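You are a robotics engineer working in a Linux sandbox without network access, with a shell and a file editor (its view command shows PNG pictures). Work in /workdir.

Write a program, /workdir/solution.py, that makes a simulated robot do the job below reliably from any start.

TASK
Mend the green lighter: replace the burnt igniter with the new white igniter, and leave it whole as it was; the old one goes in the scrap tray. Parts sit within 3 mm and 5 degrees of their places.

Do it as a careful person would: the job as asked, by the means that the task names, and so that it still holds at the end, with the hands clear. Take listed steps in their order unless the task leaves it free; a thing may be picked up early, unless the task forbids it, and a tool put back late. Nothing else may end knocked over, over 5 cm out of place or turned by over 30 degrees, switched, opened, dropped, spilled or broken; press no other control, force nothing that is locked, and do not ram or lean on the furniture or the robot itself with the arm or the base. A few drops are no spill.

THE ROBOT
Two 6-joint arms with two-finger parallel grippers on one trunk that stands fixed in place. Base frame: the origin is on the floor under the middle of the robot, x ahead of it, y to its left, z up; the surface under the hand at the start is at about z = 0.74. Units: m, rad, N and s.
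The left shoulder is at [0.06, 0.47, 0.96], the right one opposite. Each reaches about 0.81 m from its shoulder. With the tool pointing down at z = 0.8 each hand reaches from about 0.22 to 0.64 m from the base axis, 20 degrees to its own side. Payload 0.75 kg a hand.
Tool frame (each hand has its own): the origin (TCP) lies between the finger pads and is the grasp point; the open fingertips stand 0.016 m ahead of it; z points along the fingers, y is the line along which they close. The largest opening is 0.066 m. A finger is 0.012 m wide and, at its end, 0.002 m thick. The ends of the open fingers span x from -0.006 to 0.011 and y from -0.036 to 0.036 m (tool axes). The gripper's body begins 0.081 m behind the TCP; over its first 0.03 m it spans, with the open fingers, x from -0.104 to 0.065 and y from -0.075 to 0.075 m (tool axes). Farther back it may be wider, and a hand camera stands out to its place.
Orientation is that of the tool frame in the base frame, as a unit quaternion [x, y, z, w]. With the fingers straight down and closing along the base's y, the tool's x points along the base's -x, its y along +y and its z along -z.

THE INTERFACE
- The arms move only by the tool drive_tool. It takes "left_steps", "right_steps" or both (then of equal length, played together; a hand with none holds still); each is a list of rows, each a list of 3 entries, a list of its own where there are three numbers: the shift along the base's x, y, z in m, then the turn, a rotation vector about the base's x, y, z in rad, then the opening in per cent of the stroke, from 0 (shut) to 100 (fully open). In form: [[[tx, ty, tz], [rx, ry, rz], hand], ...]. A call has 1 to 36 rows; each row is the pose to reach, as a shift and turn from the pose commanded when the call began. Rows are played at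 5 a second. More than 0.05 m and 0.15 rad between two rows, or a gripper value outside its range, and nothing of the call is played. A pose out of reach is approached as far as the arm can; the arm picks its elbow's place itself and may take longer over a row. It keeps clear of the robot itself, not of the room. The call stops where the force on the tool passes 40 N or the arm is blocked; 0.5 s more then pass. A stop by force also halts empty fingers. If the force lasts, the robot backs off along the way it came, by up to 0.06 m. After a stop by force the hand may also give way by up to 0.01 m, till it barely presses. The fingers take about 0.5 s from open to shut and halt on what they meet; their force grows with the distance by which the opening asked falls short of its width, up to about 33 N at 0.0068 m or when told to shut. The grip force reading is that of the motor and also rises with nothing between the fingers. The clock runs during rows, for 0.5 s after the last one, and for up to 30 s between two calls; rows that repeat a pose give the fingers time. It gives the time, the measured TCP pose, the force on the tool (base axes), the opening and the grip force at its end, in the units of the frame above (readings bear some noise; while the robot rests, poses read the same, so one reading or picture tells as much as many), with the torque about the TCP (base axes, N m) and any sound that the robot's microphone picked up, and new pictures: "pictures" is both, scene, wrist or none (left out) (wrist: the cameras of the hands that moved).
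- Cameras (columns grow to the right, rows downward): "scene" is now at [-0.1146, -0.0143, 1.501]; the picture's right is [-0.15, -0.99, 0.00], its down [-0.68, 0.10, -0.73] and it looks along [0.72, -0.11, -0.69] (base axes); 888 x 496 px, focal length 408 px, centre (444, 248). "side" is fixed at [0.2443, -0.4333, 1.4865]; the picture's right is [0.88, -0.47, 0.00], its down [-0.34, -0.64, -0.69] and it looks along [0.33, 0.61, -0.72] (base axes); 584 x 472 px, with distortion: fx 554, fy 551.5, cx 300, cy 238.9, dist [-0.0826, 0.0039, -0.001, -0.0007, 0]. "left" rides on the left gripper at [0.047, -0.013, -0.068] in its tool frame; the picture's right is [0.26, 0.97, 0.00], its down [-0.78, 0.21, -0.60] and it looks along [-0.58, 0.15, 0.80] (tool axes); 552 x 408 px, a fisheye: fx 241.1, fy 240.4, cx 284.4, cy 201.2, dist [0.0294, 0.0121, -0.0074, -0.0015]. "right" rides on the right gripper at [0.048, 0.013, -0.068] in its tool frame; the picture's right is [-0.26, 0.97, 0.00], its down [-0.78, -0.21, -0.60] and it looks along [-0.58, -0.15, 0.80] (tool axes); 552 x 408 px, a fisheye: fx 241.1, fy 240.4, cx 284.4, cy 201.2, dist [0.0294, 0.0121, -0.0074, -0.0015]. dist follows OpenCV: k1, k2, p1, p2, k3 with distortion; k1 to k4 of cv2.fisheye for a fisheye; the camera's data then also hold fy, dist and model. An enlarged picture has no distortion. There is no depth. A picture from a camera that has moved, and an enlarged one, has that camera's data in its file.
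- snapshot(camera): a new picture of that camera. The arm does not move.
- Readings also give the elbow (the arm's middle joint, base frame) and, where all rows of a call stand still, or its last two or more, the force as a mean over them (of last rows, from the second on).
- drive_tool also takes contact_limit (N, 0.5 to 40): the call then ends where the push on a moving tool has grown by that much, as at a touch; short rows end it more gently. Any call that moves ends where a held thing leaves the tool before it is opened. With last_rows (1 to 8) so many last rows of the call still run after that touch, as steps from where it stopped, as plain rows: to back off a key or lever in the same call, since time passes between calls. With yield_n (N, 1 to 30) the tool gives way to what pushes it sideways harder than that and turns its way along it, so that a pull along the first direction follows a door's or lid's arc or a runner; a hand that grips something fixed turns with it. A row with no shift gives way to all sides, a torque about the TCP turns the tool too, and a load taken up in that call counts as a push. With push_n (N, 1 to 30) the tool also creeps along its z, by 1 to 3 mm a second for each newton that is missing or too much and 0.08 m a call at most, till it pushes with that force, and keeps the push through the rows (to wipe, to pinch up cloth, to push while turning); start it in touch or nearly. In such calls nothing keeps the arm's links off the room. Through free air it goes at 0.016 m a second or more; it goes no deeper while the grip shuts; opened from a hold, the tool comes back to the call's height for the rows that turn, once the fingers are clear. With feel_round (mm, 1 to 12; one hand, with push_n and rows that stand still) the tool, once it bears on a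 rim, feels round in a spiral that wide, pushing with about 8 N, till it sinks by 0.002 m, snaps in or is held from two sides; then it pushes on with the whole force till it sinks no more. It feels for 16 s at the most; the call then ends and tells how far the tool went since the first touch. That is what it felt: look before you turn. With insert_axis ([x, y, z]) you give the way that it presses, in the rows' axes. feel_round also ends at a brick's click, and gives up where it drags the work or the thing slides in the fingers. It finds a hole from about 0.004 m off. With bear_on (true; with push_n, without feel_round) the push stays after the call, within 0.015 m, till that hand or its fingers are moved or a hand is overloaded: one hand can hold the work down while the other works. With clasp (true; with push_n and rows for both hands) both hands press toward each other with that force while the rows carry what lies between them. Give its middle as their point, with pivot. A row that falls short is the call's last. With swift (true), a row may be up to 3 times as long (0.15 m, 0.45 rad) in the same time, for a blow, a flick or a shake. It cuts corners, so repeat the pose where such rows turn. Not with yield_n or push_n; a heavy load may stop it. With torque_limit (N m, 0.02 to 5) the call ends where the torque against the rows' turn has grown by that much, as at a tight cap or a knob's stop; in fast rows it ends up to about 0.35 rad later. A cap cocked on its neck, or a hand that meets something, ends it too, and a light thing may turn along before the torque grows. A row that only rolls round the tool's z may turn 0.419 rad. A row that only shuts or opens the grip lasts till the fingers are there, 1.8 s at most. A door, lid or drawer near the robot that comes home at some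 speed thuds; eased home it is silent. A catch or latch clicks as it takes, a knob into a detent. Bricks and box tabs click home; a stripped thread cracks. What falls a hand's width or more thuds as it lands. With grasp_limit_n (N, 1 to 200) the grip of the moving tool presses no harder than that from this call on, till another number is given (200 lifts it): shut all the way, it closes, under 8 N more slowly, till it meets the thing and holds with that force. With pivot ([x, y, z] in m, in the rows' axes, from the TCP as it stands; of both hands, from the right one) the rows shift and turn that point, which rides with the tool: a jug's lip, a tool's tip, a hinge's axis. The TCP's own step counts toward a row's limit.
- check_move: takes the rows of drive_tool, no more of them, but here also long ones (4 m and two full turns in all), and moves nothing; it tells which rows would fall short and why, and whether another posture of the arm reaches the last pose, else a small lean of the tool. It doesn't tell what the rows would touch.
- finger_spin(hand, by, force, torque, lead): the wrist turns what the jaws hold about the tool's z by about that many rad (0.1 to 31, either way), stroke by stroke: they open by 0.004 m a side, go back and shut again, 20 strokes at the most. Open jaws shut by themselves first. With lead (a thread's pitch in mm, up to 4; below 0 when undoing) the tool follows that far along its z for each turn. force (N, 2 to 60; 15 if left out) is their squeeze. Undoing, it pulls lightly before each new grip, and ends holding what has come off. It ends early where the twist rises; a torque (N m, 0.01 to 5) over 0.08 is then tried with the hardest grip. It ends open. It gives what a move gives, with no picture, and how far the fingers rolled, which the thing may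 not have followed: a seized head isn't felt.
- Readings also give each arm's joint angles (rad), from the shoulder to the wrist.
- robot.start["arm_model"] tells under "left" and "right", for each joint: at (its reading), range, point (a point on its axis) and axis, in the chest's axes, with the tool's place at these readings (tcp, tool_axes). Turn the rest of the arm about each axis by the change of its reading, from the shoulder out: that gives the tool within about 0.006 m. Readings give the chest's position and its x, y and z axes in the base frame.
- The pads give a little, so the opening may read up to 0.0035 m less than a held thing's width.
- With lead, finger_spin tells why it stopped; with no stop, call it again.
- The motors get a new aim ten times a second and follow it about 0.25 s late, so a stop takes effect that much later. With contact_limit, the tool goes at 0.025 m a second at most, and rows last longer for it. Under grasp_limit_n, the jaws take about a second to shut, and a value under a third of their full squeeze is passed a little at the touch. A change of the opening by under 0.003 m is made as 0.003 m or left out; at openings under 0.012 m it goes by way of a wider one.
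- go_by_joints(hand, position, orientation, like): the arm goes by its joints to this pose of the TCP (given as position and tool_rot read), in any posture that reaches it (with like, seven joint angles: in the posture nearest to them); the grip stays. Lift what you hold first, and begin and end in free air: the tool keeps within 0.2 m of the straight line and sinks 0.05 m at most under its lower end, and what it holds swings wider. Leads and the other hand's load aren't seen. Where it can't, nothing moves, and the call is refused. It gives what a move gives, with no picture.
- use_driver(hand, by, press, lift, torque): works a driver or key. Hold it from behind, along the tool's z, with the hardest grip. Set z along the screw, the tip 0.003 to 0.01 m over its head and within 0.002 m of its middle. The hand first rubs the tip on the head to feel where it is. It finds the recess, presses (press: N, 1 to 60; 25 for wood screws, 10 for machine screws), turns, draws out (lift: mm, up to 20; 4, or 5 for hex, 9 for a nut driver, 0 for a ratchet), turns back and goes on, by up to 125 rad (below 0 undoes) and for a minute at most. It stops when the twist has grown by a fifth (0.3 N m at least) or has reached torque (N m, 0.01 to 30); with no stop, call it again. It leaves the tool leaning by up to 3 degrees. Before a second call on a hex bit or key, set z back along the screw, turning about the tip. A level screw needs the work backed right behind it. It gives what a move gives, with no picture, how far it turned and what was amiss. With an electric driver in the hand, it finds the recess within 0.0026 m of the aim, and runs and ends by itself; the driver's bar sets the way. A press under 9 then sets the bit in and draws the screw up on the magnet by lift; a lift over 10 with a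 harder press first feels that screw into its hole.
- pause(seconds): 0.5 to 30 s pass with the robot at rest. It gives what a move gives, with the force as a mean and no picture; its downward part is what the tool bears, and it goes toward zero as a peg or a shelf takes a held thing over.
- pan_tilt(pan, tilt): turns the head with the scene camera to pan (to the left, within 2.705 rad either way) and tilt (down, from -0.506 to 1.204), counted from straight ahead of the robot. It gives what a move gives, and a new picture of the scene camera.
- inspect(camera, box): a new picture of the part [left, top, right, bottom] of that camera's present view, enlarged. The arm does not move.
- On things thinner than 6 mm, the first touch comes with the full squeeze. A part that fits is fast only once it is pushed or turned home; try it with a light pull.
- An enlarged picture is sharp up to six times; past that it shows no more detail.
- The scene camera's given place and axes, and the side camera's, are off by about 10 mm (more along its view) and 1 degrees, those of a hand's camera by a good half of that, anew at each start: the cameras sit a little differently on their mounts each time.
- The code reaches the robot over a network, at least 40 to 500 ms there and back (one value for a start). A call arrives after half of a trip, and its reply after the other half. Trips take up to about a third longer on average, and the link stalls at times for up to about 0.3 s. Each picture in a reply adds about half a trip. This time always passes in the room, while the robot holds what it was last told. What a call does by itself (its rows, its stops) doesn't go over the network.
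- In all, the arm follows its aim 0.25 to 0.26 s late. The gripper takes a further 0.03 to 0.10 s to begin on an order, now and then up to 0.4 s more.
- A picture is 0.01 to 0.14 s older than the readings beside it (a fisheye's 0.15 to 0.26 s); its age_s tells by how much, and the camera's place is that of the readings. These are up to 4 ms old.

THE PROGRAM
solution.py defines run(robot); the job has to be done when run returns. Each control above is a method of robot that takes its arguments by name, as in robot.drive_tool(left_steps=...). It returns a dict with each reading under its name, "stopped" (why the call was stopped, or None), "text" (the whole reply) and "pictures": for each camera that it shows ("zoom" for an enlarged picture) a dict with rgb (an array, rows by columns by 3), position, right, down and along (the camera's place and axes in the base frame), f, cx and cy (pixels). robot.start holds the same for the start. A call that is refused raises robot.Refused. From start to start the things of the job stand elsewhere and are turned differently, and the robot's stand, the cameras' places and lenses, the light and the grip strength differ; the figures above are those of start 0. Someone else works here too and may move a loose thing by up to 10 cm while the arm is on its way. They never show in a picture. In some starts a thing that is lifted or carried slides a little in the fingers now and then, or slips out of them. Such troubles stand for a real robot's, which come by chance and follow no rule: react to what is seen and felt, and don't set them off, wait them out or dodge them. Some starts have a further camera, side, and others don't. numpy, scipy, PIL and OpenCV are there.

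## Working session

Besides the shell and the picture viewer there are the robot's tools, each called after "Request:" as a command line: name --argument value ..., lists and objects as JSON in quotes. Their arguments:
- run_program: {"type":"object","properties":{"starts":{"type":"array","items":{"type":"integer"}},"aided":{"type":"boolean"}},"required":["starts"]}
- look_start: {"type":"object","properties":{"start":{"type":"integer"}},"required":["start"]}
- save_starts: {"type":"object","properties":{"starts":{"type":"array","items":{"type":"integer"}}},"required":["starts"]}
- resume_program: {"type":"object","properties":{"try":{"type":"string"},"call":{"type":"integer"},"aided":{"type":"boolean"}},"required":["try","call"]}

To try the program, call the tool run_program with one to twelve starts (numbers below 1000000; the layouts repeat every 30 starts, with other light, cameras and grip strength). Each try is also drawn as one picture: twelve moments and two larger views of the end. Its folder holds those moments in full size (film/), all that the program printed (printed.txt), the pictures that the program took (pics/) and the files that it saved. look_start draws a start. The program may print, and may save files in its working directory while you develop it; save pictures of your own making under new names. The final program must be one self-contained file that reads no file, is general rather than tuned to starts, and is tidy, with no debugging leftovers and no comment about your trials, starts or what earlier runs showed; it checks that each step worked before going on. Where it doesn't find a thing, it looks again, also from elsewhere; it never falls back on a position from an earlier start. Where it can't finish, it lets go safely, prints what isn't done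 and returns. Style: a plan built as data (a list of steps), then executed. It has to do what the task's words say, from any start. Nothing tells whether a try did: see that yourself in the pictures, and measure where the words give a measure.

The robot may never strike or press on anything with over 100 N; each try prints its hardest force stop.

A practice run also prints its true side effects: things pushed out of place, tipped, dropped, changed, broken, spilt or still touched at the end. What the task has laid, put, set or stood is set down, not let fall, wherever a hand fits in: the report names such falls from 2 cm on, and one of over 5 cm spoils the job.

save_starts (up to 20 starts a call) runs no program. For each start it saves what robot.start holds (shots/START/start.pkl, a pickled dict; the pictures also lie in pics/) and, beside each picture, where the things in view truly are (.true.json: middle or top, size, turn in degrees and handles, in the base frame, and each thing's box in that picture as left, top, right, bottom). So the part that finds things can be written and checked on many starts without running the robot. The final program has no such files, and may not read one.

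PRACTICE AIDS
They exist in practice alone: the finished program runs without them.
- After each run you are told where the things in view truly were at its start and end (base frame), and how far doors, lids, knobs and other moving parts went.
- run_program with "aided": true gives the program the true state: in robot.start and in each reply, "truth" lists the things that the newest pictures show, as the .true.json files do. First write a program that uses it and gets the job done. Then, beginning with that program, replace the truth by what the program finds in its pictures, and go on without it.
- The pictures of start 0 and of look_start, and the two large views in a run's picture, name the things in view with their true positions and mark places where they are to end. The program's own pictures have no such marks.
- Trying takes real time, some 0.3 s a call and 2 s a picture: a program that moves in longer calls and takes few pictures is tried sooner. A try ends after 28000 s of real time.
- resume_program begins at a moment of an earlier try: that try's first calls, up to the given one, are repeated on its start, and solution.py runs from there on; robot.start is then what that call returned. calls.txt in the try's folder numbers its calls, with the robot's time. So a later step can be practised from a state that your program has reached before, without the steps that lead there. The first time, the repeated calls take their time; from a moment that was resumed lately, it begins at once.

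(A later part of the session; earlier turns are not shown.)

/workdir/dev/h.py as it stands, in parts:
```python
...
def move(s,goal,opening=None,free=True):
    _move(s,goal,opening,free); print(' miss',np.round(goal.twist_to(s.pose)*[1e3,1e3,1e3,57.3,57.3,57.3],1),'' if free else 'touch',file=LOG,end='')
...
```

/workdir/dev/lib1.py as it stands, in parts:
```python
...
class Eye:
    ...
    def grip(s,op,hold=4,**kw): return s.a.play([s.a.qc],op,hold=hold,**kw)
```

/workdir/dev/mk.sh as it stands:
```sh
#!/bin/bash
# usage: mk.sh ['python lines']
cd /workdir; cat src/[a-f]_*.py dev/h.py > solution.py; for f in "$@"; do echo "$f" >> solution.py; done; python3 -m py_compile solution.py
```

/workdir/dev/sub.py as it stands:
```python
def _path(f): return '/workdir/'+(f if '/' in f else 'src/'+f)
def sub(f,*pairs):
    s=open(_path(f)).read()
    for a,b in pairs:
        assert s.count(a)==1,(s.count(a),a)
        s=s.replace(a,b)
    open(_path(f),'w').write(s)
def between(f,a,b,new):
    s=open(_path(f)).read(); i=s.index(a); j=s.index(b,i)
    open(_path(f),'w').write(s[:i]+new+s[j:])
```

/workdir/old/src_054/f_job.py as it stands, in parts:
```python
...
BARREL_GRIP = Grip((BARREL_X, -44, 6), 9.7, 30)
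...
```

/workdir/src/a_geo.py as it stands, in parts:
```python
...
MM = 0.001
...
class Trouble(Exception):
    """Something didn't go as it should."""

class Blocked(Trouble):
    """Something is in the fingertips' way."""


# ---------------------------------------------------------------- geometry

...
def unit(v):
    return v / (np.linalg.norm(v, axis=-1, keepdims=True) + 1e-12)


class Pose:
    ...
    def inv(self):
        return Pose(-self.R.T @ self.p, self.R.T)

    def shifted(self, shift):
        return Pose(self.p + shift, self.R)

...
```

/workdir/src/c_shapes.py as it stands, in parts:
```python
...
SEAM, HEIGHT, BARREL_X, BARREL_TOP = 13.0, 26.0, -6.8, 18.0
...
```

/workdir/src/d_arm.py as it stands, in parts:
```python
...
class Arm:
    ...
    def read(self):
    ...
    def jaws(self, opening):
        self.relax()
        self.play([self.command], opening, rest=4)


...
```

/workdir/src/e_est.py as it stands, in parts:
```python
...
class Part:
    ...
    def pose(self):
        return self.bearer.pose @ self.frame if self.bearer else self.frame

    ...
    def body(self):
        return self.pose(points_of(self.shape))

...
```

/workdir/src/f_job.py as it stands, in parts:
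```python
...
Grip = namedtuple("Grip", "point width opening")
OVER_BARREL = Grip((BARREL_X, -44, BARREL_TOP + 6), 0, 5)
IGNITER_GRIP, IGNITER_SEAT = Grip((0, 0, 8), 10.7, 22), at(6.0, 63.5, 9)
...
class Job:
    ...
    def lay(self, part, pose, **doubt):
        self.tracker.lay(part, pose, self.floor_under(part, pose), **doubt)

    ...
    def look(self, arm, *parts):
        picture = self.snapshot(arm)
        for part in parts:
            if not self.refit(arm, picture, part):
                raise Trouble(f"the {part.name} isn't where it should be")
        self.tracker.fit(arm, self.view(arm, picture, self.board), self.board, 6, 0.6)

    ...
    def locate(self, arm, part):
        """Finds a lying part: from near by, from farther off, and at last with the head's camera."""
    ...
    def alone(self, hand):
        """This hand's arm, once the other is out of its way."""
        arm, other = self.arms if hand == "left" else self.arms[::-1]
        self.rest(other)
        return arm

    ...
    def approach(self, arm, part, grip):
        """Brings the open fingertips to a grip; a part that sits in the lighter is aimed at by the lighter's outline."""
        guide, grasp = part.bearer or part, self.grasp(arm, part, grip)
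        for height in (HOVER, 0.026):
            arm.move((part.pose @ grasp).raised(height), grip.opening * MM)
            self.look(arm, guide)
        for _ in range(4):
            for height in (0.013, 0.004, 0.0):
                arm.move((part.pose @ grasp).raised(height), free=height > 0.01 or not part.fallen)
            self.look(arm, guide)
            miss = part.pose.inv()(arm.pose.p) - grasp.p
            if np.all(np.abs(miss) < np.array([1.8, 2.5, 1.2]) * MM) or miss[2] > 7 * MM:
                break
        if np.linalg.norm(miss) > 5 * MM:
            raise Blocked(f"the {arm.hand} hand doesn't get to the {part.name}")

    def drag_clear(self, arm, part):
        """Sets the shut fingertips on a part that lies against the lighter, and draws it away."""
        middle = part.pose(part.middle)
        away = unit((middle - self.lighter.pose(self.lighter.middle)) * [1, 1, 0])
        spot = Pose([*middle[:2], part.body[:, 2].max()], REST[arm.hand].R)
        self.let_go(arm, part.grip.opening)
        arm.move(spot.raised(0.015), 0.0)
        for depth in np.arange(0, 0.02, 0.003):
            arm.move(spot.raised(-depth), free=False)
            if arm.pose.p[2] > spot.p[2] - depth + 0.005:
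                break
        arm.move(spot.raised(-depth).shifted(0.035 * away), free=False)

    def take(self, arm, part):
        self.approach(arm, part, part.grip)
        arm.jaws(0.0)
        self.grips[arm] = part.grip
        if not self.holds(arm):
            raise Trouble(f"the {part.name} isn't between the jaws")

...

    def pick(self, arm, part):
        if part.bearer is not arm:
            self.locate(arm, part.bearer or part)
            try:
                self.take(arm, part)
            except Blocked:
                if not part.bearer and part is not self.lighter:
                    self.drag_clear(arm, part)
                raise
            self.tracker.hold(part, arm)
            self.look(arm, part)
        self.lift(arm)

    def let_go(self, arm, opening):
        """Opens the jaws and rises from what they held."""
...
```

```bash
cd /workdir && awk '/### SLIP/{c++} c>=1' runs/061_start16/log.txt | cut -c1-215 | grep -v "board r" | head -150; grep TRUTH runs/061_start16/log.txt | grep -o "green cas[^|]*"
```

```text
### SLIP cover 0.5
  #448 t486 L n5 tip[401.0 81.1 786.2] F[-8 6 1] w49.6  e[-2 14 -25 29 10 -28] miss [-2.5 2.7 -7.6 0.2 0.8 -0.1] 
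  #449 t487 L n3 tip[401.1 81.0 786.3] F[-7 7 2] w57.5  e[-3 13 -23 32 8 -30]
  #450 t489 L n5 tip[401.1 80.9 786.5] F[-7 7 1] w0.0  e[-3 12 -21 36 5 -33]
   TRUTH gas tank [366 65 752] y-95 t0 | white ign [374 19 755] y-95 t0 | red trigg [368 -19 753] y-95 t0 | green cas [391 120 756] y-85 t26 | nose coll [347 -164 752] y-8 t90 | scrap tra [485 -135 762] y-90 t0 | gr
   TRUTH gas tank [366 65 752] y-95 t0 | white ign [374 19 755] y-95 t0 | red trigg [368 -19 753] y-95 t0 | green cas [391 120 756] y-85 t26 | nose coll [347 -164 752] y-8 t90 | scrap tra [485 -135 762] y-90 t0 | gr
!!! TROUBLE dropped on purpose
  #451 t491 L n5 tip[401.2 80.9 786.6] F[-7 7 2] w12.0  e[-3 12 -18 37 1 -37]
  #452 t492 L n2 tip[403.0 79.7 801.2] F[0 2 -6] w12.0  e[-4 -32 -14 40 2 -36] miss [1.8 -1.2 2.6 0.1 -0.2 -0.1] touch
  #453 t492 L n2 tip[401.3 80.6 808.3] F[4 -4 -5] w12.0  e[-8 -32 -2 40 -2 -34] miss [0.1 -0.3 1.7 0.0 0.4 0.1] 
=== 9 close the cover (call 453)
  #454 t494 L n5 tip[401.6 157.7 845.3] F[7 -6 -4] w65.9  e[-13 -20 -4 40 3 -42] miss [0.3 -1.5 5.3 -0.1 -0.7 -0.2] 
    seek cover 0.90 [398.9 58.3 727.0][0.0 0.0 6.3]
    fit[13] #455 L cover r4 ok 0.93 n172 chi5 d[-3.8 1.7 7.8 0.6 -0.2 -2.3] tipd[0.1 -0.1 -0.2] [395.3 59.9 734.6][0.7 -0.2 4.0]
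  #456 t497 L n5 tip[397.3 81.7 796.4] F[-6 8 2] w65.9  e[-3 1 0 42 -11 -43] miss [1.8 -0.1 -6.9 0.6 0.7 0.0] 
    fit[14] #457 L cover r4 ok 0.87 n160 chi2 d[-0.1 -1.6 -0.7 -0.4 1.1 0.2] tipd[0.1 0.2 0.6] [395.3 58.5 734.5][0.3 0.9 4.2]
  #458 t498 L n2 tip[395.9 81.9 779.5] F[-1 0 4] w65.9  e[-10 3 16 60 -16 -63] miss [0.5 1.3 0.6 0.4 0.1 0.1] 
    fit[16] #459 L cover r4 ok 0.86 n158 chi0 d[-0.4 -0.2 -0.3 -0.0 0.3 0.0] tipd[0.0 -0.0 0.2] [394.5 58.4 734.3][0.2 1.2 4.2]
  #460 t499 L n2 tip[394.7 82.0 766.3] F[0 -1 5] w65.9  e[-9 6 11 61 -15 -62] miss [-0.5 1.6 0.4 0.2 0.0 -0.0] 
  #461 t500 L n2 tip[396.0 79.5 763.2] F[-5 6 8] w65.9  e[-5 19 -6 63 -13 -67] miss [0.8 -0.9 6.3 -0.3 -0.4 0.2] touch
  #462 t501 L n2 tip[396.7 78.3 762.9] F[-7 7 12] w65.9  e[-9 25 -5 52 -17 -61] miss [1.5 -2.1 9.9 -0.8 -0.4 0.3] touch
    fit[18] #463 L cover r4 ok 0.78 n143 chi10 d[3.6 -2.5 0.0 0.0 -0.4 1.7] tipd[-0.3 0.1 0.0] [397.9 56.1 734.4][0.3 0.8 5.8]
  #464 t503 L n5 tip[396.6 78.0 762.9] F[-7 6 13] w65.9  e[-9 24 -4 51 -17 -61]
  #465 t504 L n3 tip[399.3 76.6 782.0] F[4 -4 -7] w65.9  e[-9 -28 -4 57 -6 -57] miss [2.8 -1.5 7.1 -0.5 -0.8 0.1] touch
  #466 t505 L n2 tip[398.1 78.0 799.3] F[2 -2 -6] w65.9  e[-8 -27 -7 57 -9 -56] miss [1.5 -0.0 6.3 -0.4 -0.6 0.1] 
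  #467 t506 L n3 tip[390.1 118.6 773.5] F[8 -6 -5] w0.0  e[-17 -31 5 54 4 -63] miss [-1.5 -1.3 -2.9 -0.0 -0.2 0.3] 
  #468 t507 L n2 tip[394.4 121.1 765.1] F[-7 6 9] w0.0  e[-7 23 -10 40 -3 -47] miss [2.8 1.2 3.8 -0.6 -0.1 0.2] touch
  #469 t508 L n2 tip[395.7 120.1 764.5] F[-5 6 11] w0.0  e[0 26 -7 38 -4 -50] miss [4.1 0.2 6.2 -0.8 -0.2 0.5] touch
  #470 t510 L n3 tip[401.7 156.6 761.0] F[6 -6 -6] w0.0  e[-7 -23 1 44 0 -47] miss [2.9 2.4 2.6 -0.4 -0.5 0.2] touch
   TRUTH gas tank [368 62 752] y-95 t0 | white ign [376 16 755] y-95 t0 | red trigg [370 -22 753] y-96 t0 | green cas [393 129 756] y-83 t26 | nose coll [347 -164 752] y-8 t90 | scrap tra [485 -135 762] y-90 t0 | gr
!!! TROUBLE the left hand doesn't get to the cover
  #471 t511 L n5 tip[401.4 157.8 761.4] F[6 -4 -5] w12.0  e[-7 -20 -1 54 0 -53]
  #472 t512 L n2 tip[401.7 157.1 777.3] F[8 -5 -6] w12.0  e[-8 -21 -4 48 3 -50] miss [0.3 -0.7 3.9 -0.3 -0.4 -0.3] touch
  #473 t513 L n2 tip[400.2 157.2 796.3] F[-2 1 -6] w12.0  e[-8 -24 -9 49 -6 -50] miss [-1.2 -0.6 3.3 -0.2 0.0 -0.6] 
=== 9 close the cover (call 473)
  #474 t515 L n4 tip[393.6 154.8 849.0] F[-1 0 -6] w65.9  e[-5 -27 -2 45 -8 -44] miss [2.0 -0.2 1.3 -0.2 -0.0 -0.1] 
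    seek cover 0.92 [402.3 70.0 727.0][0.0 0.0 11.3]
    fit[21] #475 L cover r4 ok 0.93 n172 chi7 d[-4.2 -1.8 7.5 1.4 -2.1 -3.5] tipd[0.2 0.4 -0.6] [398.3 68.7 733.7][1.2 -2.2 7.9]
  #476 t517 L n5 tip[392.7 94.6 796.9] F[-6 7 3] w65.9  e[-5 15 -16 47 -13 -48] miss [-3.7 4.3 -5.8 0.7 0.8 0.2] 
    fit[22] #477 L cover r4 ok 0.87 n160 chi3 d[-0.6 -1.6 -1.2 -0.4 1.4 0.2] tipd[0.2 0.2 0.8] [397.9 67.3 733.4][0.8 -0.8 8.0]
  #478 t518 L n2 tip[396.5 91.0 777.6] F[-7 4 4] w65.9  e[-11 17 -15 64 -14 -67] miss [0.3 1.8 -0.5 0.4 -0.0 0.2] 
    fit[24] #479 L cover r4 ok 0.84 n155 chi1 d[0.1 -0.4 0.5 -0.2 0.4 -0.2] tipd[-0.1 0.1 -0.3] [397.8 67.2 733.4][0.7 -0.4 7.7]
  #480 t520 L n2 tip[396.7 89.2 765.9] F[-6 5 3] w65.9  e[-13 18 -11 76 -16 -83] miss [0.5 0.3 0.7 0.3 -0.0 0.2] 
  #481 t521 L n2 tip[398.9 87.0 763.1] F[2 0 14] w65.9  e[-11 31 0 65 -9 -80] miss [2.8 -1.9 7.0 -0.7 -0.6 0.5] touch
  #482 t522 L n2 tip[400.1 85.7 763.0] F[-8 8 16] w65.9  e[-10 37 -13 60 -13 -76] miss [4.0 -3.2 10.9 -1.1 -0.7 0.5] touch
    fit[26] #483 L cover r4 ok 0.82 n150 chi5 d[2.1 -2.3 0.2 -0.0 -0.2 1.2] tipd[-0.3 0.2 -0.1] [399.3 65.1 733.4][0.7 -0.6 9.0]
  #484 t523 L n5 tip[400.4 85.6 763.0] F[-7 6 17] w65.9  e[-10 37 -12 60 -12 -76]
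  #485 t525 L n3 tip[402.2 83.5 776.7] F[-1 1 -6] w65.9  e[-10 -29 -6 59 -9 -60] miss [1.8 -2.1 1.7 -0.4 -0.4 -0.2] touch
  #486 t526 L n2 tip[402.2 82.7 796.5] F[4 -5 -6] w65.9  e[-11 -25 -5 52 -4 -53] miss [1.8 -2.9 3.5 -0.7 -0.6 -0.3] 
  #487 t527 L n4 tip[390.5 127.5 777.2] F[8 -6 -5] w0.0  e[-12 -22 -6 44 8 -49] miss [1.0 -0.8 1.1 -0.5 -0.6 0.2] 
  #488 t528 L n2 tip[392.7 129.7 764.2] F[-6 7 12] w0.0  e[-4 31 -24 32 7 -34] miss [3.3 1.3 3.1 -0.5 -0.4 0.2] touch
  #489 t529 L n2 tip[394.2 128.9 763.1] F[-7 8 15] w0.0  e[2 33 -18 37 3 -38] miss [4.7 0.5 5.0 -0.5 -0.6 0.3] touch
  #490 t530 L n3 tip[398.1 162.2 759.5] F[7 -5 -6] w0.0  e[-9 -23 0 39 5 -45] miss [2.6 -0.6 1.5 -0.3 -0.2 0.2] touch
   TRUTH gas tank [371 59 752] y-96 t0 | white ign [378 13 755] y-96 t0 | red trigg [372 -25 753] y-96 t0 | green cas [391 138 756] y-81 t26 | nose coll [347 -164 752] y-8 t90 | scrap tra [485 -135 762] y-90 t0 | gr
!!! TROUBLE the left hand doesn't get to the cover
  #491 t532 L n5 tip[397.3 164.0 759.9] F[6 -4 -5] w12.0  e[-8 -18 -6 46 6 -47]
  #492 t533 L n2 tip[397.5 164.2 770.9] F[5 -3 -6] w12.0  e[-9 -25 -5 41 10 -43] miss [0.2 0.2 -1.1 0.1 -0.1 -0.0] touch
  #493 t534 L n2 tip[397.7 162.9 793.8] F[-1 1 -6] w12.0  e[-9 -22 -20 36 8 -38] miss [0.4 -1.0 0.8 -0.2 -0.2 -0.1] 
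=== 9 close the cover (call 493)
  #494 t536 L n4 tip[389.5 162.3 848.6] F[0 0 -5] w65.9  e[-7 -20 -17 36 6 -36] miss [0.1 -1.1 1.5 -0.1 -0.2 -0.3] 
    seek cover 0.92 [398.3 78.4 727.0][0.0 0.0 11.3]
    fit[29] #495 L cover r4 ok 0.92 n169 chi2 d[-2.4 0.1 6.2 1.2 -0.2 -1.3] tipd[0.2 0.2 -0.5] [396.1 78.8 732.6][1.3 -0.3 10.0]
  #496 t538 L n5 tip[392.9 102.2 795.1] F[-7 6 3] w65.9  e[-4 7 -6 42 -16 -40] miss [-1.1 1.8 -6.5 0.9 1.1 -0.2] 
    fit[30] #497 L cover r4 ok 0.87 n160 chi1 d[-0.4 -1.3 0.1 -0.8 1.0 0.2] tipd[0.1 0.3 0.2] [395.7 77.9 732.9][0.6 0.8 10.2]
  #498 t539 L n2 tip[396.2 100.6 777.5] F[1 -2 4] w65.9  e[-11 7 11 68 -12 -73] miss [2.3 0.8 0.1 0.4 -0.3 0.6] 
    fit[32] #499 L cover r4 ok 0.85 n156 chi0 d[-0.7 -0.2 0.3 -0.4 0.8 -0.0] tipd[0.0 0.1 -0.1] [395.0 77.9 732.9][0.3 1.6 10.1]
  #500 t540 L n2 tip[392.8 101.0 766.2] F[2 -2 3] w65.9  e[-11 16 -2 60 -4 -62] miss [-0.9 1.2 1.6 -0.1 -0.4 -0.1] 
  #501 t541 L n2 tip[391.6 102.0 753.0] F[-5 5 4] w65.9  e[-11 14 -13 64 -6 -65] miss [-2.1 2.3 -2.6 0.4 0.2 -0.1] touch
  #502 t542 L n2 tip[391.5 101.9 749.9] F[-7 5 4] w65.8  e[-11 15 -13 65 -9 -67] miss [-2.3 2.2 -1.8 0.4 0.3 -0.0] touch
    fit[34] #503 L cover r4 ok 0.80 n147 chi1 d[-0.4 -0.4 0.6 -0.3 0.6 -0.1] tipd[-0.1 0.1 -0.4] [394.8 77.6 733.2][0.1 2.2 9.9]
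  #504 t544 L n2 tip[393.9 99.9 766.9] F[-2 0 -7] w65.9  e[-11 -27 -4 66 -12 -63] miss [0.4 0.2 2.1 0.1 -0.1 -0.2] 
  #505 t544 L n2 tip[392.5 102.1 753.3] F[2 -1 4] w65.9  e[-7 13 9 68 -18 -67] miss [-0.9 2.4 -2.4 0.3 0.5 0.0] touch
  #506 t546 L n2 tip[390.9 101.0 748.8] F[1 -1 4] w65.9  e[-6 14 6 70 -13 -76] miss [-2.5 1.4 -3.0 0.4 0.5 0.3] touch
    fit[36] #507 L cover r4 ok 0.80 n147 chi1 d[-0.1 -0.2 0.4 -0.1 0.2 -0.0] tipd[-0.0 0.1 -0.3] [394.6 77.6 733.3][-0.0 2.4 9.9]
  #508 t547 L n3 tip[393.8 101.1 766.0] F[-1 1 -7] w65.9  e[-7 -24 -7 63 -12 -60] miss [0.3 1.5 1.2 -0.0 0.1 0.0] 
  #509 t548 L n2 tip[392.5 100.3 752.6] F[-5 5 4] w65.9  e[-4 13 -8 65 -9 -66] miss [-1.0 0.7 -3.2 0.2 0.2 0.1] touch
  #510 t549 L n2 tip[391.4 99.8 748.9] F[-6 5 6] w65.5  e[-11 14 -8 60 -13 -62] miss [-2.2 0.2 -3.0 0.1 0.4 0.0] touch
    fit[38] #511 L cover r4 ok 0.80 n147 chi0 d[0.1 0.2 0.0 -0.1 0.2 0.1] tipd[-0.0 0.0 -0.0] [394.9 77.8 733.4][-0.1 2.6 10.0]
  #512 t550 L n2 tip[394.6 98.4 763.0] F[2 -2 -6] w65.9  e[-11 -31 -7 48 3 -50] miss [0.9 -1.4 -1.8 -0.4 -0.3 0.3] 
  #513 t551 L n2 tip[393.7 99.9 755.5] F[2 -2 3] w65.9  e[-10 17 -8 54 -4 -57] miss [-0.0 0.1 -0.3 -0.1 -0.0 0.1] touch
  #514 t552 L n2 tip[394.1 99.7 754.0] F[-4 3 10] w65.5  e[-9 22 -9 52 -7 -58] miss [0.4 -0.1 2.2 -0.3 0.0 0.3] touch
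    fit[40] #515 L cover r4 ok 0.80 n148 chi1 d[0.2 -0.0 0.2 -0.1 0.3 -0.1] tipd[-0.0 0.1 -0.2] [395.1 77.8 733.3][-0.1 3.0 9.9]
  #516 t554 L n5 tip[394.1 101.0 749.7] F[-2 2 5] w4.8  e[-8 13 -8 54 -1 -57]
   TRUTH gas tank [337 53 752] y-79 t0 | white ign [357 11 755] y-79 t0 | red trigg [361 -27 753] y-79 t0 | green cas [382 143 766] y-78 t101 | nose coll [378 -173 752] y23 t90 | scrap tra [485 -135 762] y-90 t0 | g
!!! TROUBLE the cover isn't between the jaws
  #517 t556 L n5 tip[393.8 101.0 749.1] F[2 -2 3] w16.7  e[-8 13 -12 47 3 -49]
  #518 t557 L n2 tip[395.6 101.1 760.9] F[0 0 -6] w16.7  e[-8 -30 -10 62 1 -67] miss [1.8 0.1 -0.2 0.1 -0.2 0.4] touch
  #519 t558 L n3 tip[394.3 100.7 792.4] F[-1 2 -6] w16.7  e[-9 -32 -2 62 -7 -67] miss [0.4 -0.3 -0.6 0.2 0.1 0.3] 
=== 9 close the cover (call 519)
  #520 t560 L n5 tip[381.5 171.9 849.2] F[8 -5 -4] w65.9  e[-20 -19 -2 41 8 -57] miss [-3.5 -4.4 2.7 -0.8 -0.5 -0.3] 
    seek cover 0.88 [392.9 90.1 727.0][0.0 0.0 -1.3]
    fit[43] #521 L cover r4 NO 0.70 n128 chi1 d[0.0 -0.0 0.0 0.0 -0.0 -0.0] tipd[0.0 0.0 0.0] 
    fit[44] #521 L cover r11 ok 0.70 n128 chi1 d[1.1 -2.9 2.6 1.2 -2.3 -0.7] tipd[0.1 0.3 -0.4] [394.0 87.5 729.2][1.3 -2.3 -1.9]
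  #522 t562 L n5 tip[395.1 113.8 791.6] F[-7 7 3] w65.9  e[-3 11 -12 39 -12 -43] miss [-0.8 4.7 -6.6 0.6 1.2 -0.1] 
    fit[45] #523 L cover r4 NO 0.59 n108 chi2 d[0.0 -0.0 -0.0 -0.0 0.0 -0.0] tipd[0.0 0.0 0.0] 
    fit[46] #523 L cover r11 NO 0.58 n106 chi1 d[0.0 -0.0 -0.0 -0.0 0.0 -0.0] tipd[0.0 0.0 0.0] 
    fit[47] #523 L cover r24 NO 0.54 n99 chi0 d[0.0 -0.0 -0.0 -0.0 0.0 -0.0] tipd[0.0 0.0 0.0] 
   TRUTH gas tank [337 53 752] y-79 t0 | white ign [357 11 755] y-79 t0 | red trigg [361 -27 753] y-79 t0 | green cas [391 146 746] y-83 t180 | nose coll [378 -173 752] y23 t90 | scrap tra [485 -135 762] y-90 t0 | g
!!! TROUBLE the cover isn't where it should be
=== 9 close the cover (call 523)
  #524 t564 L n5 tip[397.4 183.6 848.9] F[8 -4 -4] w65.9  e[-14 -23 3 38 3 -42] miss [2.2 -2.8 5.3 -0.6 -1.1 -0.2] 
    seek cover 0.88 [393.8 90.8 727.0][0.0 0.0 -1.3]
    fit[49] #525 L cover r4 ok 0.72 n133 chi1 d[0.2 -2.8 3.1 0.4 -1.9 -0.6] tipd[0.1 0.6 -0.7] [394.1 88.6 729.3][0.4 -1.9 -1.8]
  #526 t567 L n5 tip[394.0 113.7 794.5] F[-6 5 3] w65.9  e[-5 18 -16 42 -7 -48] miss [-1.9 3.3 -3.6 0.6 0.7 0.3] 
    fit[50] #527 L cover r4 NO 0.61 n112 chi2 d[0.0 0.0 0.0 -0.0 -0.0 -0.0] tipd[0.0 0.0 0.0] 
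    fit[51] #527 L cover r11 NO 0.58 n106 chi1 d[0.0 0.0 0.0 -0.0 -0.0 -0.0] tipd[0.0 0.0 0.0] 
    fit[52] #527 L cover r24 NO 0.58 n107 chi0 d[0.0 0.0 0.0 -0.0 -0.0 -0.0] tipd[0.0 0.0 0.0] 
   TRUTH gas tank [337 53 752] y-79 t0 | white ign [357 11 755] y-79 t0 | red trigg [361 -27 753] y-79 t0 | green cas [391 146 746] y-83 t180 | nose coll [378 -173 752] y23 t90 | scrap tra [485 -135 762] y-90 t0 | g
!!! TROUBLE the cover isn't where it should be
  #528 t570 L n12 tip[331.9 336.9 909.9] F[9 -3 -2] w65.9  e[-11 2 0 24 -4 -32] miss [1.9 -3.1 9.9 -1.1 -2.0 -0.6] 
green cas [391 120 756] y-85 t26 
green cas [391 120 756] y-85 t26 
green cas [393 129 756] y-83 t26 
green cas [391 138 756] y-81 t26 
green cas [382 143 766] y-78 t101 
green cas [391 146 746] y-83 t180 
green cas [391 146 746] y-83 t180 
```

```bash
cd /workdir && python3 - <<'E'
exec(open('dev/sub.py').read())
sub('a_geo.py',
('''

class Blocked(Trouble):
    """Something is in the fingertips' way."""
''',''))
between('f_job.py','    def drag_clear(','    def take(','')
sub('f_job.py',
("raise Blocked(","raise Trouble("),
("""            try:
                self.take(arm, part)
            except Blocked:
                if not part.bearer and part is not self.lighter:
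                    self.drag_clear(arm, part)
                raise
""","""            if not part.bearer and part is not self.lighter and self.make_room(part):
                self.locate(self.alone(arm.hand), part)
            self.take(arm, part)
"""),
("""    def pick(self, arm, part):""","""    def make_room(self, part):
        \"\"\"Slides the lighter, by its barrel, away from a part that lies against it; says whether it had to.\"\"\"
        lighter = self.lighter
        x, y, _ = lighter.pose.inv()(part.pose(np.array(part.grip.point) * MM))
        away = np.array([-x, np.clip(y, -0.15, 0.12) - y, 0])
        gap = cKDTree(lighter.body[:, :2]).query(part.body[:, :2])[0].min()
        if gap > 0.008 or np.linalg.norm(away) < 0.022:
            return False
        arm, shift = self.alone("right"), 0.03 * lighter.pose.R @ unit(away)
        self.locate(arm, lighter)
        self.approach(arm, lighter, BARREL_GRIP)
        arm.jaws(0.0)
        arm.move(arm.pose.shifted(shift), free=False)
        self.lay(lighter, lighter.pose.shifted(shift))
        self.let_go(arm, BARREL_GRIP.opening)
        return True

    def pick(self, arm, part):"""),
("OVER_BARREL = Grip((BARREL_X, -44, BARREL_TOP + 6), 0, 5)","OVER_BARREL, BARREL_GRIP = Grip((BARREL_X, -44, BARREL_TOP + 6), 0, 5), Grip((BARREL_X, -44, 7), 10, 25)"))
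E
sed -n '/def approach/,/def carry/p' src/f_job.py; bash dev/mk.sh "RESUME=('060_start16',9)" 'SLIP={(9,4):0.5}' && echo ok
```

```text
    def approach(self, arm, part, grip):
        """Brings the open fingertips to a grip; a part that sits in the lighter is aimed at by the lighter's outline."""
        guide, grasp = part.bearer or part, self.grasp(arm, part, grip)
        for height in (HOVER, 0.026):
            arm.move((part.pose @ grasp).raised(height), grip.opening * MM)
            self.look(arm, guide)
        for _ in range(4):
            for height in (0.013, 0.004, 0.0):
                arm.move((part.pose @ grasp).raised(height), free=height > 0.01 or not part.fallen)
            self.look(arm, guide)
            miss = part.pose.inv()(arm.pose.p) - grasp.p
            if np.all(np.abs(miss) < np.array([1.8, 2.5, 1.2]) * MM) or miss[2] > 7 * MM:
                break
        if np.linalg.norm(miss) > 5 * MM:
            raise Trouble(f"the {arm.hand} hand doesn't get to the {part.name}")

    def take(self, arm, part):
        self.approach(arm, part, part.grip)
        arm.jaws(0.0)
        self.grips[arm] = part.grip
        if not self.holds(arm):
            raise Trouble(f"the {part.name} isn't between the jaws")

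    def carry(self, arm, pose, free=True):
ok
```

Request:
resume_program --try "060_start16" --call 429 --aided true

```text
start 16: the program ran to its end; ended at 610 s after 128 calls; force stops 0; side effects: gl shell was pushed out of place; picture: runs/062_start16/film.png
truly, at the start (base frame, m): white igniter middle [0.485, 0.285, 0.757], turned -90.0 degrees; green case cover middle [0.572, 0.202, 0.771], turned -90.0 degrees; nose collar middle [0.565, 0.116, 0.764], turned 88.0 degrees; scrap tray top [0.485, -0.135, 0.755], turned -90.0 degrees; scrap tray middle [0.485, -0.135, 0.762], turned -90.0 degrees; gas lighter board middle [0.555, 0.12, 0.745], turned -90.0 degrees; green lighter middle [0.572, 0.146, 0.76], turned -90.0 degrees
truly, at the end (base frame, m): gas tank middle [0.318, 0.039, 0.752], turned -96.0 degrees; white igniter middle [0.326, -0.007, 0.755], turned -95.0 degrees; red trigger middle [0.32, -0.044, 0.753], turned -95.0 degrees; green case cover middle [0.387, 0.112, 0.746], turned -88.0 degrees; nose collar middle [0.299, -0.16, 0.752], turned 175.0 degrees; burnt igniter middle [0.488, -0.132, 0.761], turned -90.0 degrees; scrap tray top [0.485, -0.135, 0.755], turned -90.0 degrees; scrap tray middle [0.485, -0.135, 0.762], turned -90.0 degrees; green lighter middle [0.315, -0.069, 0.749], turned -95.0 degrees; gas lighter board middle [0.555, 0.12, 0.745], turned -90.0 degrees
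TROUBLE 9 call 450 dropped on purpose
TROUBLE 9 call 482 the left hand doesn't get to the cover
TROUBLE 9 call 514 the left hand doesn't get to the cover
TROUBLE 9 call 527 the left hand doesn't get to the cover
TROUBLE 9 call 540 the left hand doesn't get to the cover
TROUBLE 9 call 553 the left hand doesn't get to the cover
NOT DONE 9
9@429 cpu 10
```

```bash
cd /workdir && awk '/### SLIP/{c++} c>=1' runs/062_start16/log.txt | cut -c1-200 | grep -v "board r" | sed -n 12,120p | grep -v "^    fit.*r4 ok"; grep TRUTH runs/062_start16/log.txt | grep -o "green [cl][ai][^|]*"
```

```text
  #454 t495 L n5 tip[402.3 157.8 845.6] F[8 -6 -4] w65.9  e[-13 -23 3 42 -3 -42] miss [0.1 -1.3 5.6 -0.0 -0.2 -0.2] 
    seek cover 0.91 [399.8 56.4 727.0][0.0 0.0 6.3]
  #456 t498 L n10 tip[334.3 336.4 907.7] F[9 -3 -2] w65.9  e[-17 -7 8 25 4 -40] miss [4.3 -3.6 7.7 -0.8 -1.6 0.2] 
  #457 t501 R n13 tip[366.9 -30.5 821.5] F[-8 -8 2] w65.9  e[-5 32 -18 47 -13 -46] miss [-2.8 -11.3 -21.0 -2.3 1.0 0.7] 
    seek lighter 0.89 [365.5 -48.4 740.0][0.0 0.0 -3.8]
  #459 t504 R n4 tip[358.4 -88.9 801.2] F[9 7 -5] w25.1  e[-11 -8 8 80 -18 -85] miss [4.4 1.1 4.2 -0.1 -0.6 -0.6] 
  #461 t505 R n3 tip[352.9 -91.3 772.1] F[2 2 3] w25.1  e[-13 36 4 91 -17 -103] miss [-0.9 -1.0 -0.9 -0.3 0.1 -0.4] 
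  #463 t506 R n2 tip[353.5 -90.4 758.2] F[-6 -5 4] w25.1  e[-12 32 -8 90 -15 -100] miss [0.2 -0.7 -1.8 -0.2 0.0 -0.1] 
  #464 t507 R n2 tip[353.7 -89.8 750.2] F[-4 -4 4] w25.1  e[-8 32 -8 92 -12 -108] miss [0.4 -0.1 -0.8 -0.1 -0.0 -0.4] 
  #465 t508 R n2 tip[353.6 -89.6 747.3] F[-3 -3 4] w25.1  e[-13 34 -7 93 -13 -108] miss [0.3 0.1 0.3 -0.0 -0.1 -0.1] 
  #467 t510 R n5 tip[354.8 -89.4 747.2] F[0 0 6] w9.7  e[-13 34 -6 93 -7 -103]
  #468 t511 R n3 tip[328.2 -103.0 748.0] F[7 7 -6] w9.7  e[-5 -3 -5 102 -1 -110] miss [1.5 -3.1 0.7 -0.2 -0.7 -0.2] touch
  #469 t513 R n5 tip[327.9 -103.4 748.1] F[2 2 -7] w24.6  e[-7 -2 -6 116 -2 -128]
  #470 t514 R n2 tip[331.5 -102.4 763.2] F[2 2 -6] w24.6  e[-6 -5 -5 94 -3 -103] miss [3.6 1.1 3.1 0.3 -0.9 -0.1] touch
  #471 t515 R n3 tip[329.2 -100.9 796.1] F[-1 -1 -6] w24.6  e[-11 -7 -2 98 -11 -107] miss [1.3 2.5 3.1 0.1 -0.6 0.3] 
  #472 t518 R n10 tip[334.2 -290.2 908.6] F[8 4 -3] w24.6  e[-13 5 6 27 5 -48] miss [4.2 9.8 8.6 3.3 -2.1 0.6] 
  #473 t520 L n9 tip[385.8 160.5 836.6] F[-7 6 2] w65.9  e[-15 21 -19 40 -1 -50] miss [-6.5 3.8 -12.0 1.5 1.5 -0.1] 
    seek cover 0.98 [384.3 55.5 727.0][0.0 0.0 1.3]
  #475 t523 L n5 tip[385.9 79.2 797.6] F[-6 6 2] w65.9  e[-9 15 -14 50 -10 -53] miss [1.1 3.1 -2.6 0.5 0.4 0.0] 
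  #477 t524 L n2 tip[386.9 75.6 776.1] F[-7 6 3] w65.9  e[-11 13 -11 43 -10 -45] miss [2.0 0.3 0.0 -0.3 -0.0 -0.2] 
  #479 t525 L n2 tip[385.4 75.0 763.0] F[-8 6 3] w65.9  e[-15 15 -15 51 1 -56] miss [0.4 -0.6 -0.1 0.1 -0.4 0.1] 
  #480 t526 L n2 tip[385.8 74.2 758.4] F[-6 6 9] w65.9  e[-15 24 -14 50 -6 -60] miss [0.8 -1.4 4.3 -0.2 -0.3 0.2] touch
  #481 t527 L n2 tip[386.7 73.3 758.2] F[-6 6 12] w65.9  e[-14 31 -13 50 -8 -63] miss [1.6 -2.3 8.0 -0.5 -0.4 0.3] touch
   TRUTH gas tank [342 49 752] y-96 t1 | white ign [350 4 755] y-95 t0 | red trigg [343 -34 754] y-95 t0 | green cas [383 112 753] y-89 t15 | nose coll [324 -162 752] y-5 t90 | burnt ign [487 -132 761
!!! TROUBLE the left hand doesn't get to the cover
  #483 t529 L n5 tip[387.2 73.1 758.0] F[-6 5 10] w65.9  e[-14 31 -11 49 -9 -63]
  #484 t530 L n3 tip[391.3 73.4 771.9] F[2 -2 -6] w65.9  e[-10 -30 -5 54 -2 -53] miss [4.1 0.4 1.9 -0.0 -0.5 0.2] touch
  #485 t531 L n2 tip[389.7 72.5 794.4] F[8 -6 -5] w65.9  e[-4 -30 2 37 3 -39] miss [2.4 -0.6 1.4 -0.5 -0.4 0.2] 
=== 9 close the cover (call 485)
  #486 t532 L n5 tip[387.6 151.4 846.9] F[9 -7 -4] w65.9  e[-9 -31 11 39 -5 -46] miss [2.8 -0.8 2.6 -0.3 -0.2 0.0] 
    seek cover 0.97 [386.2 52.9 727.0][0.0 0.0 1.3]
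  #488 t536 L n10 tip[330.1 337.4 907.0] F[9 -2 -2] w65.9  e[-10 -1 -1 21 4 -28] miss [0.1 -2.6 7.0 -0.9 -1.8 -0.2] 
  #489 t539 R n12 tip[340.0 -33.6 828.5] F[-6 -8 0] w65.9  e[-7 22 0 52 -18 -56] miss [-2.0 -6.0 -14.0 -2.4 1.0 0.3] 
    seek lighter 0.91 [341.5 -62.5 740.0][0.0 0.0 -3.8]
  #491 t541 R n5 tip[331.1 -105.8 802.5] F[7 8 -4] w24.6  e[-19 -4 9 93 -13 -106] miss [0.9 -0.4 5.5 -0.2 -0.8 -0.6] 
  #493 t543 R n3 tip[327.8 -107.5 769.6] F[2 1 3] w24.6  e[-23 35 6 110 -10 -129] miss [-2.1 -1.3 -3.5 -0.6 0.2 -0.2] 
  #495 t544 R n2 tip[330.7 -107.0 758.5] F[-5 -4 4] w24.6  e[-21 34 -8 112 -6 -130] miss [1.0 -1.6 -1.5 -0.2 -0.2 -0.2] 
  #496 t545 R n2 tip[331.5 -106.6 751.8] F[-3 -4 5] w24.6  e[-14 38 -9 116 -3 -134] miss [1.8 -1.2 0.8 -0.0 -0.3 -0.3] 
  #497 t546 R n2 tip[331.2 -106.2 747.5] F[-3 -3 4] w24.6  e[-14 39 -11 114 2 -136] miss [1.5 -0.8 0.5 0.0 -0.3 -0.4] 
  #499 t548 R n5 tip[331.0 -105.9 747.1] F[-4 -4 4] w9.7  e[-15 38 -10 114 2 -129]
  #500 t549 R n3 tip[305.1 -116.2 747.6] F[6 6 -7] w9.7  e[-11 -6 6 128 0 -146] miss [2.7 -1.2 0.5 -0.1 -0.3 -0.3] touch
  #501 t551 R n5 tip[305.9 -115.4 749.9] F[6 5 -7] w24.6  e[-14 1 5 139 5 -156]
  #502 t552 R n2 tip[307.4 -116.1 762.6] F[3 4 -7] w24.6  e[-11 -5 4 115 0 -128] miss [1.5 -0.8 0.8 -0.0 -0.3 0.1] touch
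  #503 t553 R n3 tip[307.1 -114.3 798.5] F[0 1 -6] w24.6  e[-12 5 -5 110 -12 -123] miss [1.2 1.1 5.5 0.4 -0.2 0.4] 
  #504 t556 R n10 tip[332.0 -288.8 908.9] F[0 1 -7] w24.6  e[-15 16 -9 30 -3 -54] miss [2.0 11.2 8.9 3.7 -1.6 1.0] 
  #505 t558 L n10 tip[381.6 155.3 829.8] F[-8 6 1] w65.9  e[-7 16 -14 37 -1 -40] miss [-3.0 2.6 -13.5 1.5 1.3 0.1] 
    seek cover 0.98 [389.8 53.3 727.0][0.0 0.0 1.3]
  #507 t561 L n5 tip[388.5 77.5 790.0] F[-6 7 2] w65.9  e[-8 12 -19 44 -7 -49] miss [-3.1 2.4 -3.7 0.7 0.6 0.0] 
  #509 t562 L n2 tip[394.5 76.8 769.3] F[-4 4 3] w65.9  e[-8 10 -15 46 -5 -44] miss [2.7 1.4 -0.7 -0.0 -0.2 -0.1] 
  #511 t563 L n2 tip[392.2 74.2 756.7] F[-6 7 4] w65.9  e[-7 10 -11 63 -6 -65] miss [0.2 -0.9 0.0 0.4 -0.2 0.1] 
  #512 t564 L n2 tip[392.4 73.9 751.8] F[0 -1 9] w65.5  e[-12 18 4 58 -14 -57] miss [0.4 -1.1 4.1 -0.2 -0.1 -0.3] touch
  #513 t565 L n2 tip[393.0 73.7 751.6] F[-3 5 17] w64.8  e[-11 26 2 55 -15 -63] miss [1.0 -1.4 7.9 -0.5 -0.1 0.1] touch
   TRUTH gas tank [318 39 752] y-96 t0 | white ign [326 -7 755] y-95 t0 | red trigg [320 -44 753] y-95 t0 | green cas [387 112 746] y-88 t0 | nose coll [299 -160 752] y175 t90 | burnt ign [487 -132 76
!!! TROUBLE the left hand doesn't get to the cover
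  #515 t567 L n5 tip[393.5 73.4 752.2] F[-4 4 19] w64.8  e[-10 27 1 53 -14 -60]
  #516 t568 L n3 tip[393.9 73.8 767.6] F[7 -7 -6] w65.9  e[-10 -25 -10 47 6 -48] miss [0.4 0.4 3.4 -0.4 -0.4 0.2] touch
  #517 t569 L n3 tip[393.2 74.2 796.3] F[-1 1 -7] w65.9  e[-10 -22 -29 43 9 -41] miss [-0.4 0.8 3.3 -0.5 -0.6 -0.1] 
=== 9 close the cover (call 517)
  #518 t571 L n5 tip[393.3 148.4 841.8] F[7 -7 -5] w65.9  e[-11 -30 12 41 -1 -51] miss [4.6 -4.0 2.7 -0.5 -0.2 0.2] 
    seek cover 0.97 [390.1 53.0 727.0][0.0 0.0 1.3]
  #520 t573 L n5 tip[389.4 77.9 788.7] F[-6 8 4] w65.9  e[-3 4 -2 48 -17 -45] miss [-1.9 2.9 -6.0 0.9 0.8 -0.5] 
  #522 t575 L n2 tip[394.3 76.9 771.2] F[-7 7 4] w65.9  e[-4 6 -1 60 -17 -58] miss [2.6 2.0 0.7 0.2 -0.0 0.4] 
  #524 t576 L n2 tip[391.9 73.8 758.4] F[-5 6 4] w65.9  e[-1 6 0 60 -15 -62] miss [0.2 -1.2 0.9 -0.1 -0.1 0.1] 
  #525 t577 L n2 tip[392.5 73.7 752.1] F[-7 7 9] w65.5  e[-6 12 0 57 -18 -55] miss [0.9 -1.3 3.6 -0.3 -0.2 -0.2] touch
  #526 t578 L n2 tip[394.0 73.2 751.6] F[-7 7 13] w65.2  e[-5 19 1 56 -18 -57] miss [2.3 -1.8 7.1 -0.6 -0.4 0.0] touch
   TRUTH gas tank [318 39 752] y-96 t0 | white ign [326 -7 755] y-95 t0 | red trigg [320 -44 753] y-95 t0 | green cas [387 112 746] y-88 t0 | nose coll [299 -160 752] y175 t90 | burnt ign [488 -132 76
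!!! TROUBLE the left hand doesn't get to the cover
  #528 t580 L n5 tip[394.0 73.2 751.5] F[-8 8 13] w65.1  e[-5 19 1 56 -18 -57]
  #529 t581 L n3 tip[395.0 71.5 766.3] F[2 -1 -6] w65.9  e[-7 -35 1 55 -6 -55] miss [1.0 -1.7 2.7 -0.3 -0.5 0.0] touch
  #530 t582 L n3 tip[394.0 71.6 797.8] F[-1 0 -6] w65.9  e[-8 -30 -4 52 -10 -47] miss [0.0 -1.6 4.8 -0.5 -0.5 -0.3] 
=== 9 close the cover (call 530)
  #531 t583 L n5 tip[387.7 150.5 840.8] F[8 -6 -4] w65.9  e[-12 -22 4 43 2 -46] miss [-1.2 -1.8 1.9 -0.5 -0.6 -0.1] 
    seek cover 0.98 [390.2 52.9 727.0][0.0 0.0 1.3]
  #533 t586 L n5 tip[387.9 77.3 787.6] F[-7 7 3] w65.9  e[-6 11 -12 44 -9 -43] miss [-3.4 2.4 -7.3 0.7 0.9 -0.1] 
  #535 t587 L n2 tip[391.5 75.9 770.1] F[-7 6 4] w65.9  e[-13 10 -8 60 -13 -62] miss [-0.2 0.9 -0.5 0.4 0.2 0.1] 
  #537 t588 L n2 tip[392.2 75.4 757.8] F[-5 6 4] w65.9  e[-13 11 -7 69 -12 -71] miss [0.5 0.3 0.2 0.3 -0.1 0.1] 
  #538 t589 L n2 tip[392.7 74.5 752.1] F[1 0 10] w65.7  e[-12 18 5 63 -10 -72] miss [1.1 -0.7 3.5 -0.3 -0.1 0.4] touch
  #539 t590 L n2 tip[394.1 73.9 752.0] F[-14 14 14] w65.0  e[-10 25 -9 60 -14 -71] miss [2.5 -1.3 7.3 -0.6 -0.2 0.5] touch
   TRUTH gas tank [318 39 752] y-96 t0 | white ign [326 -7 755] y-95 t0 | red trigg [320 -44 753] y-95 t0 | green cas [387 112 746] y-88 t0 | nose coll [299 -160 752] y175 t90 | burnt ign [488 -132 76
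!!! TROUBLE the left hand doesn't get to the cover
  #541 t592 L n5 tip[394.4 73.6 751.9] F[-12 13 15] w65.0  e[-10 24 -8 60 -14 -72]
  #542 t593 L n3 tip[397.6 71.2 768.6] F[5 -6 -6] w65.9  e[-10 -28 -7 55 2 -61] miss [3.3 -2.4 4.6 -0.6 -0.7 0.4] touch
  #543 t594 L n2 tip[396.1 72.2 796.5] F[2 -1 -6] w65.9  e[-10 -28 -13 51 3 -53] miss [1.8 -1.4 3.5 -0.6 -0.6 0.2] 
green cas [393 119 756] y-85 t26 
green lig [363 -44 749] y-95 t0 
green cas [393 119 756] y-85 t26 
green lig [363 -44 749] y-95 t0 
green cas [383 112 753] y-89 t15 
green lig [339 -59 749] y-95 t0 
green cas [387 112 746] y-88 t0 
green lig [315 -69 749] y-95 t0 
green cas [387 112 746] y-88 t0 
green lig [315 -69 749] y-95 t0 
green cas [387 112 746] y-88 t0 
green lig [315 -69 749] y-95 t0 
green cas [387 112 746] y-88 t0 
green lig [315 -69 749] y-95 t0 
```

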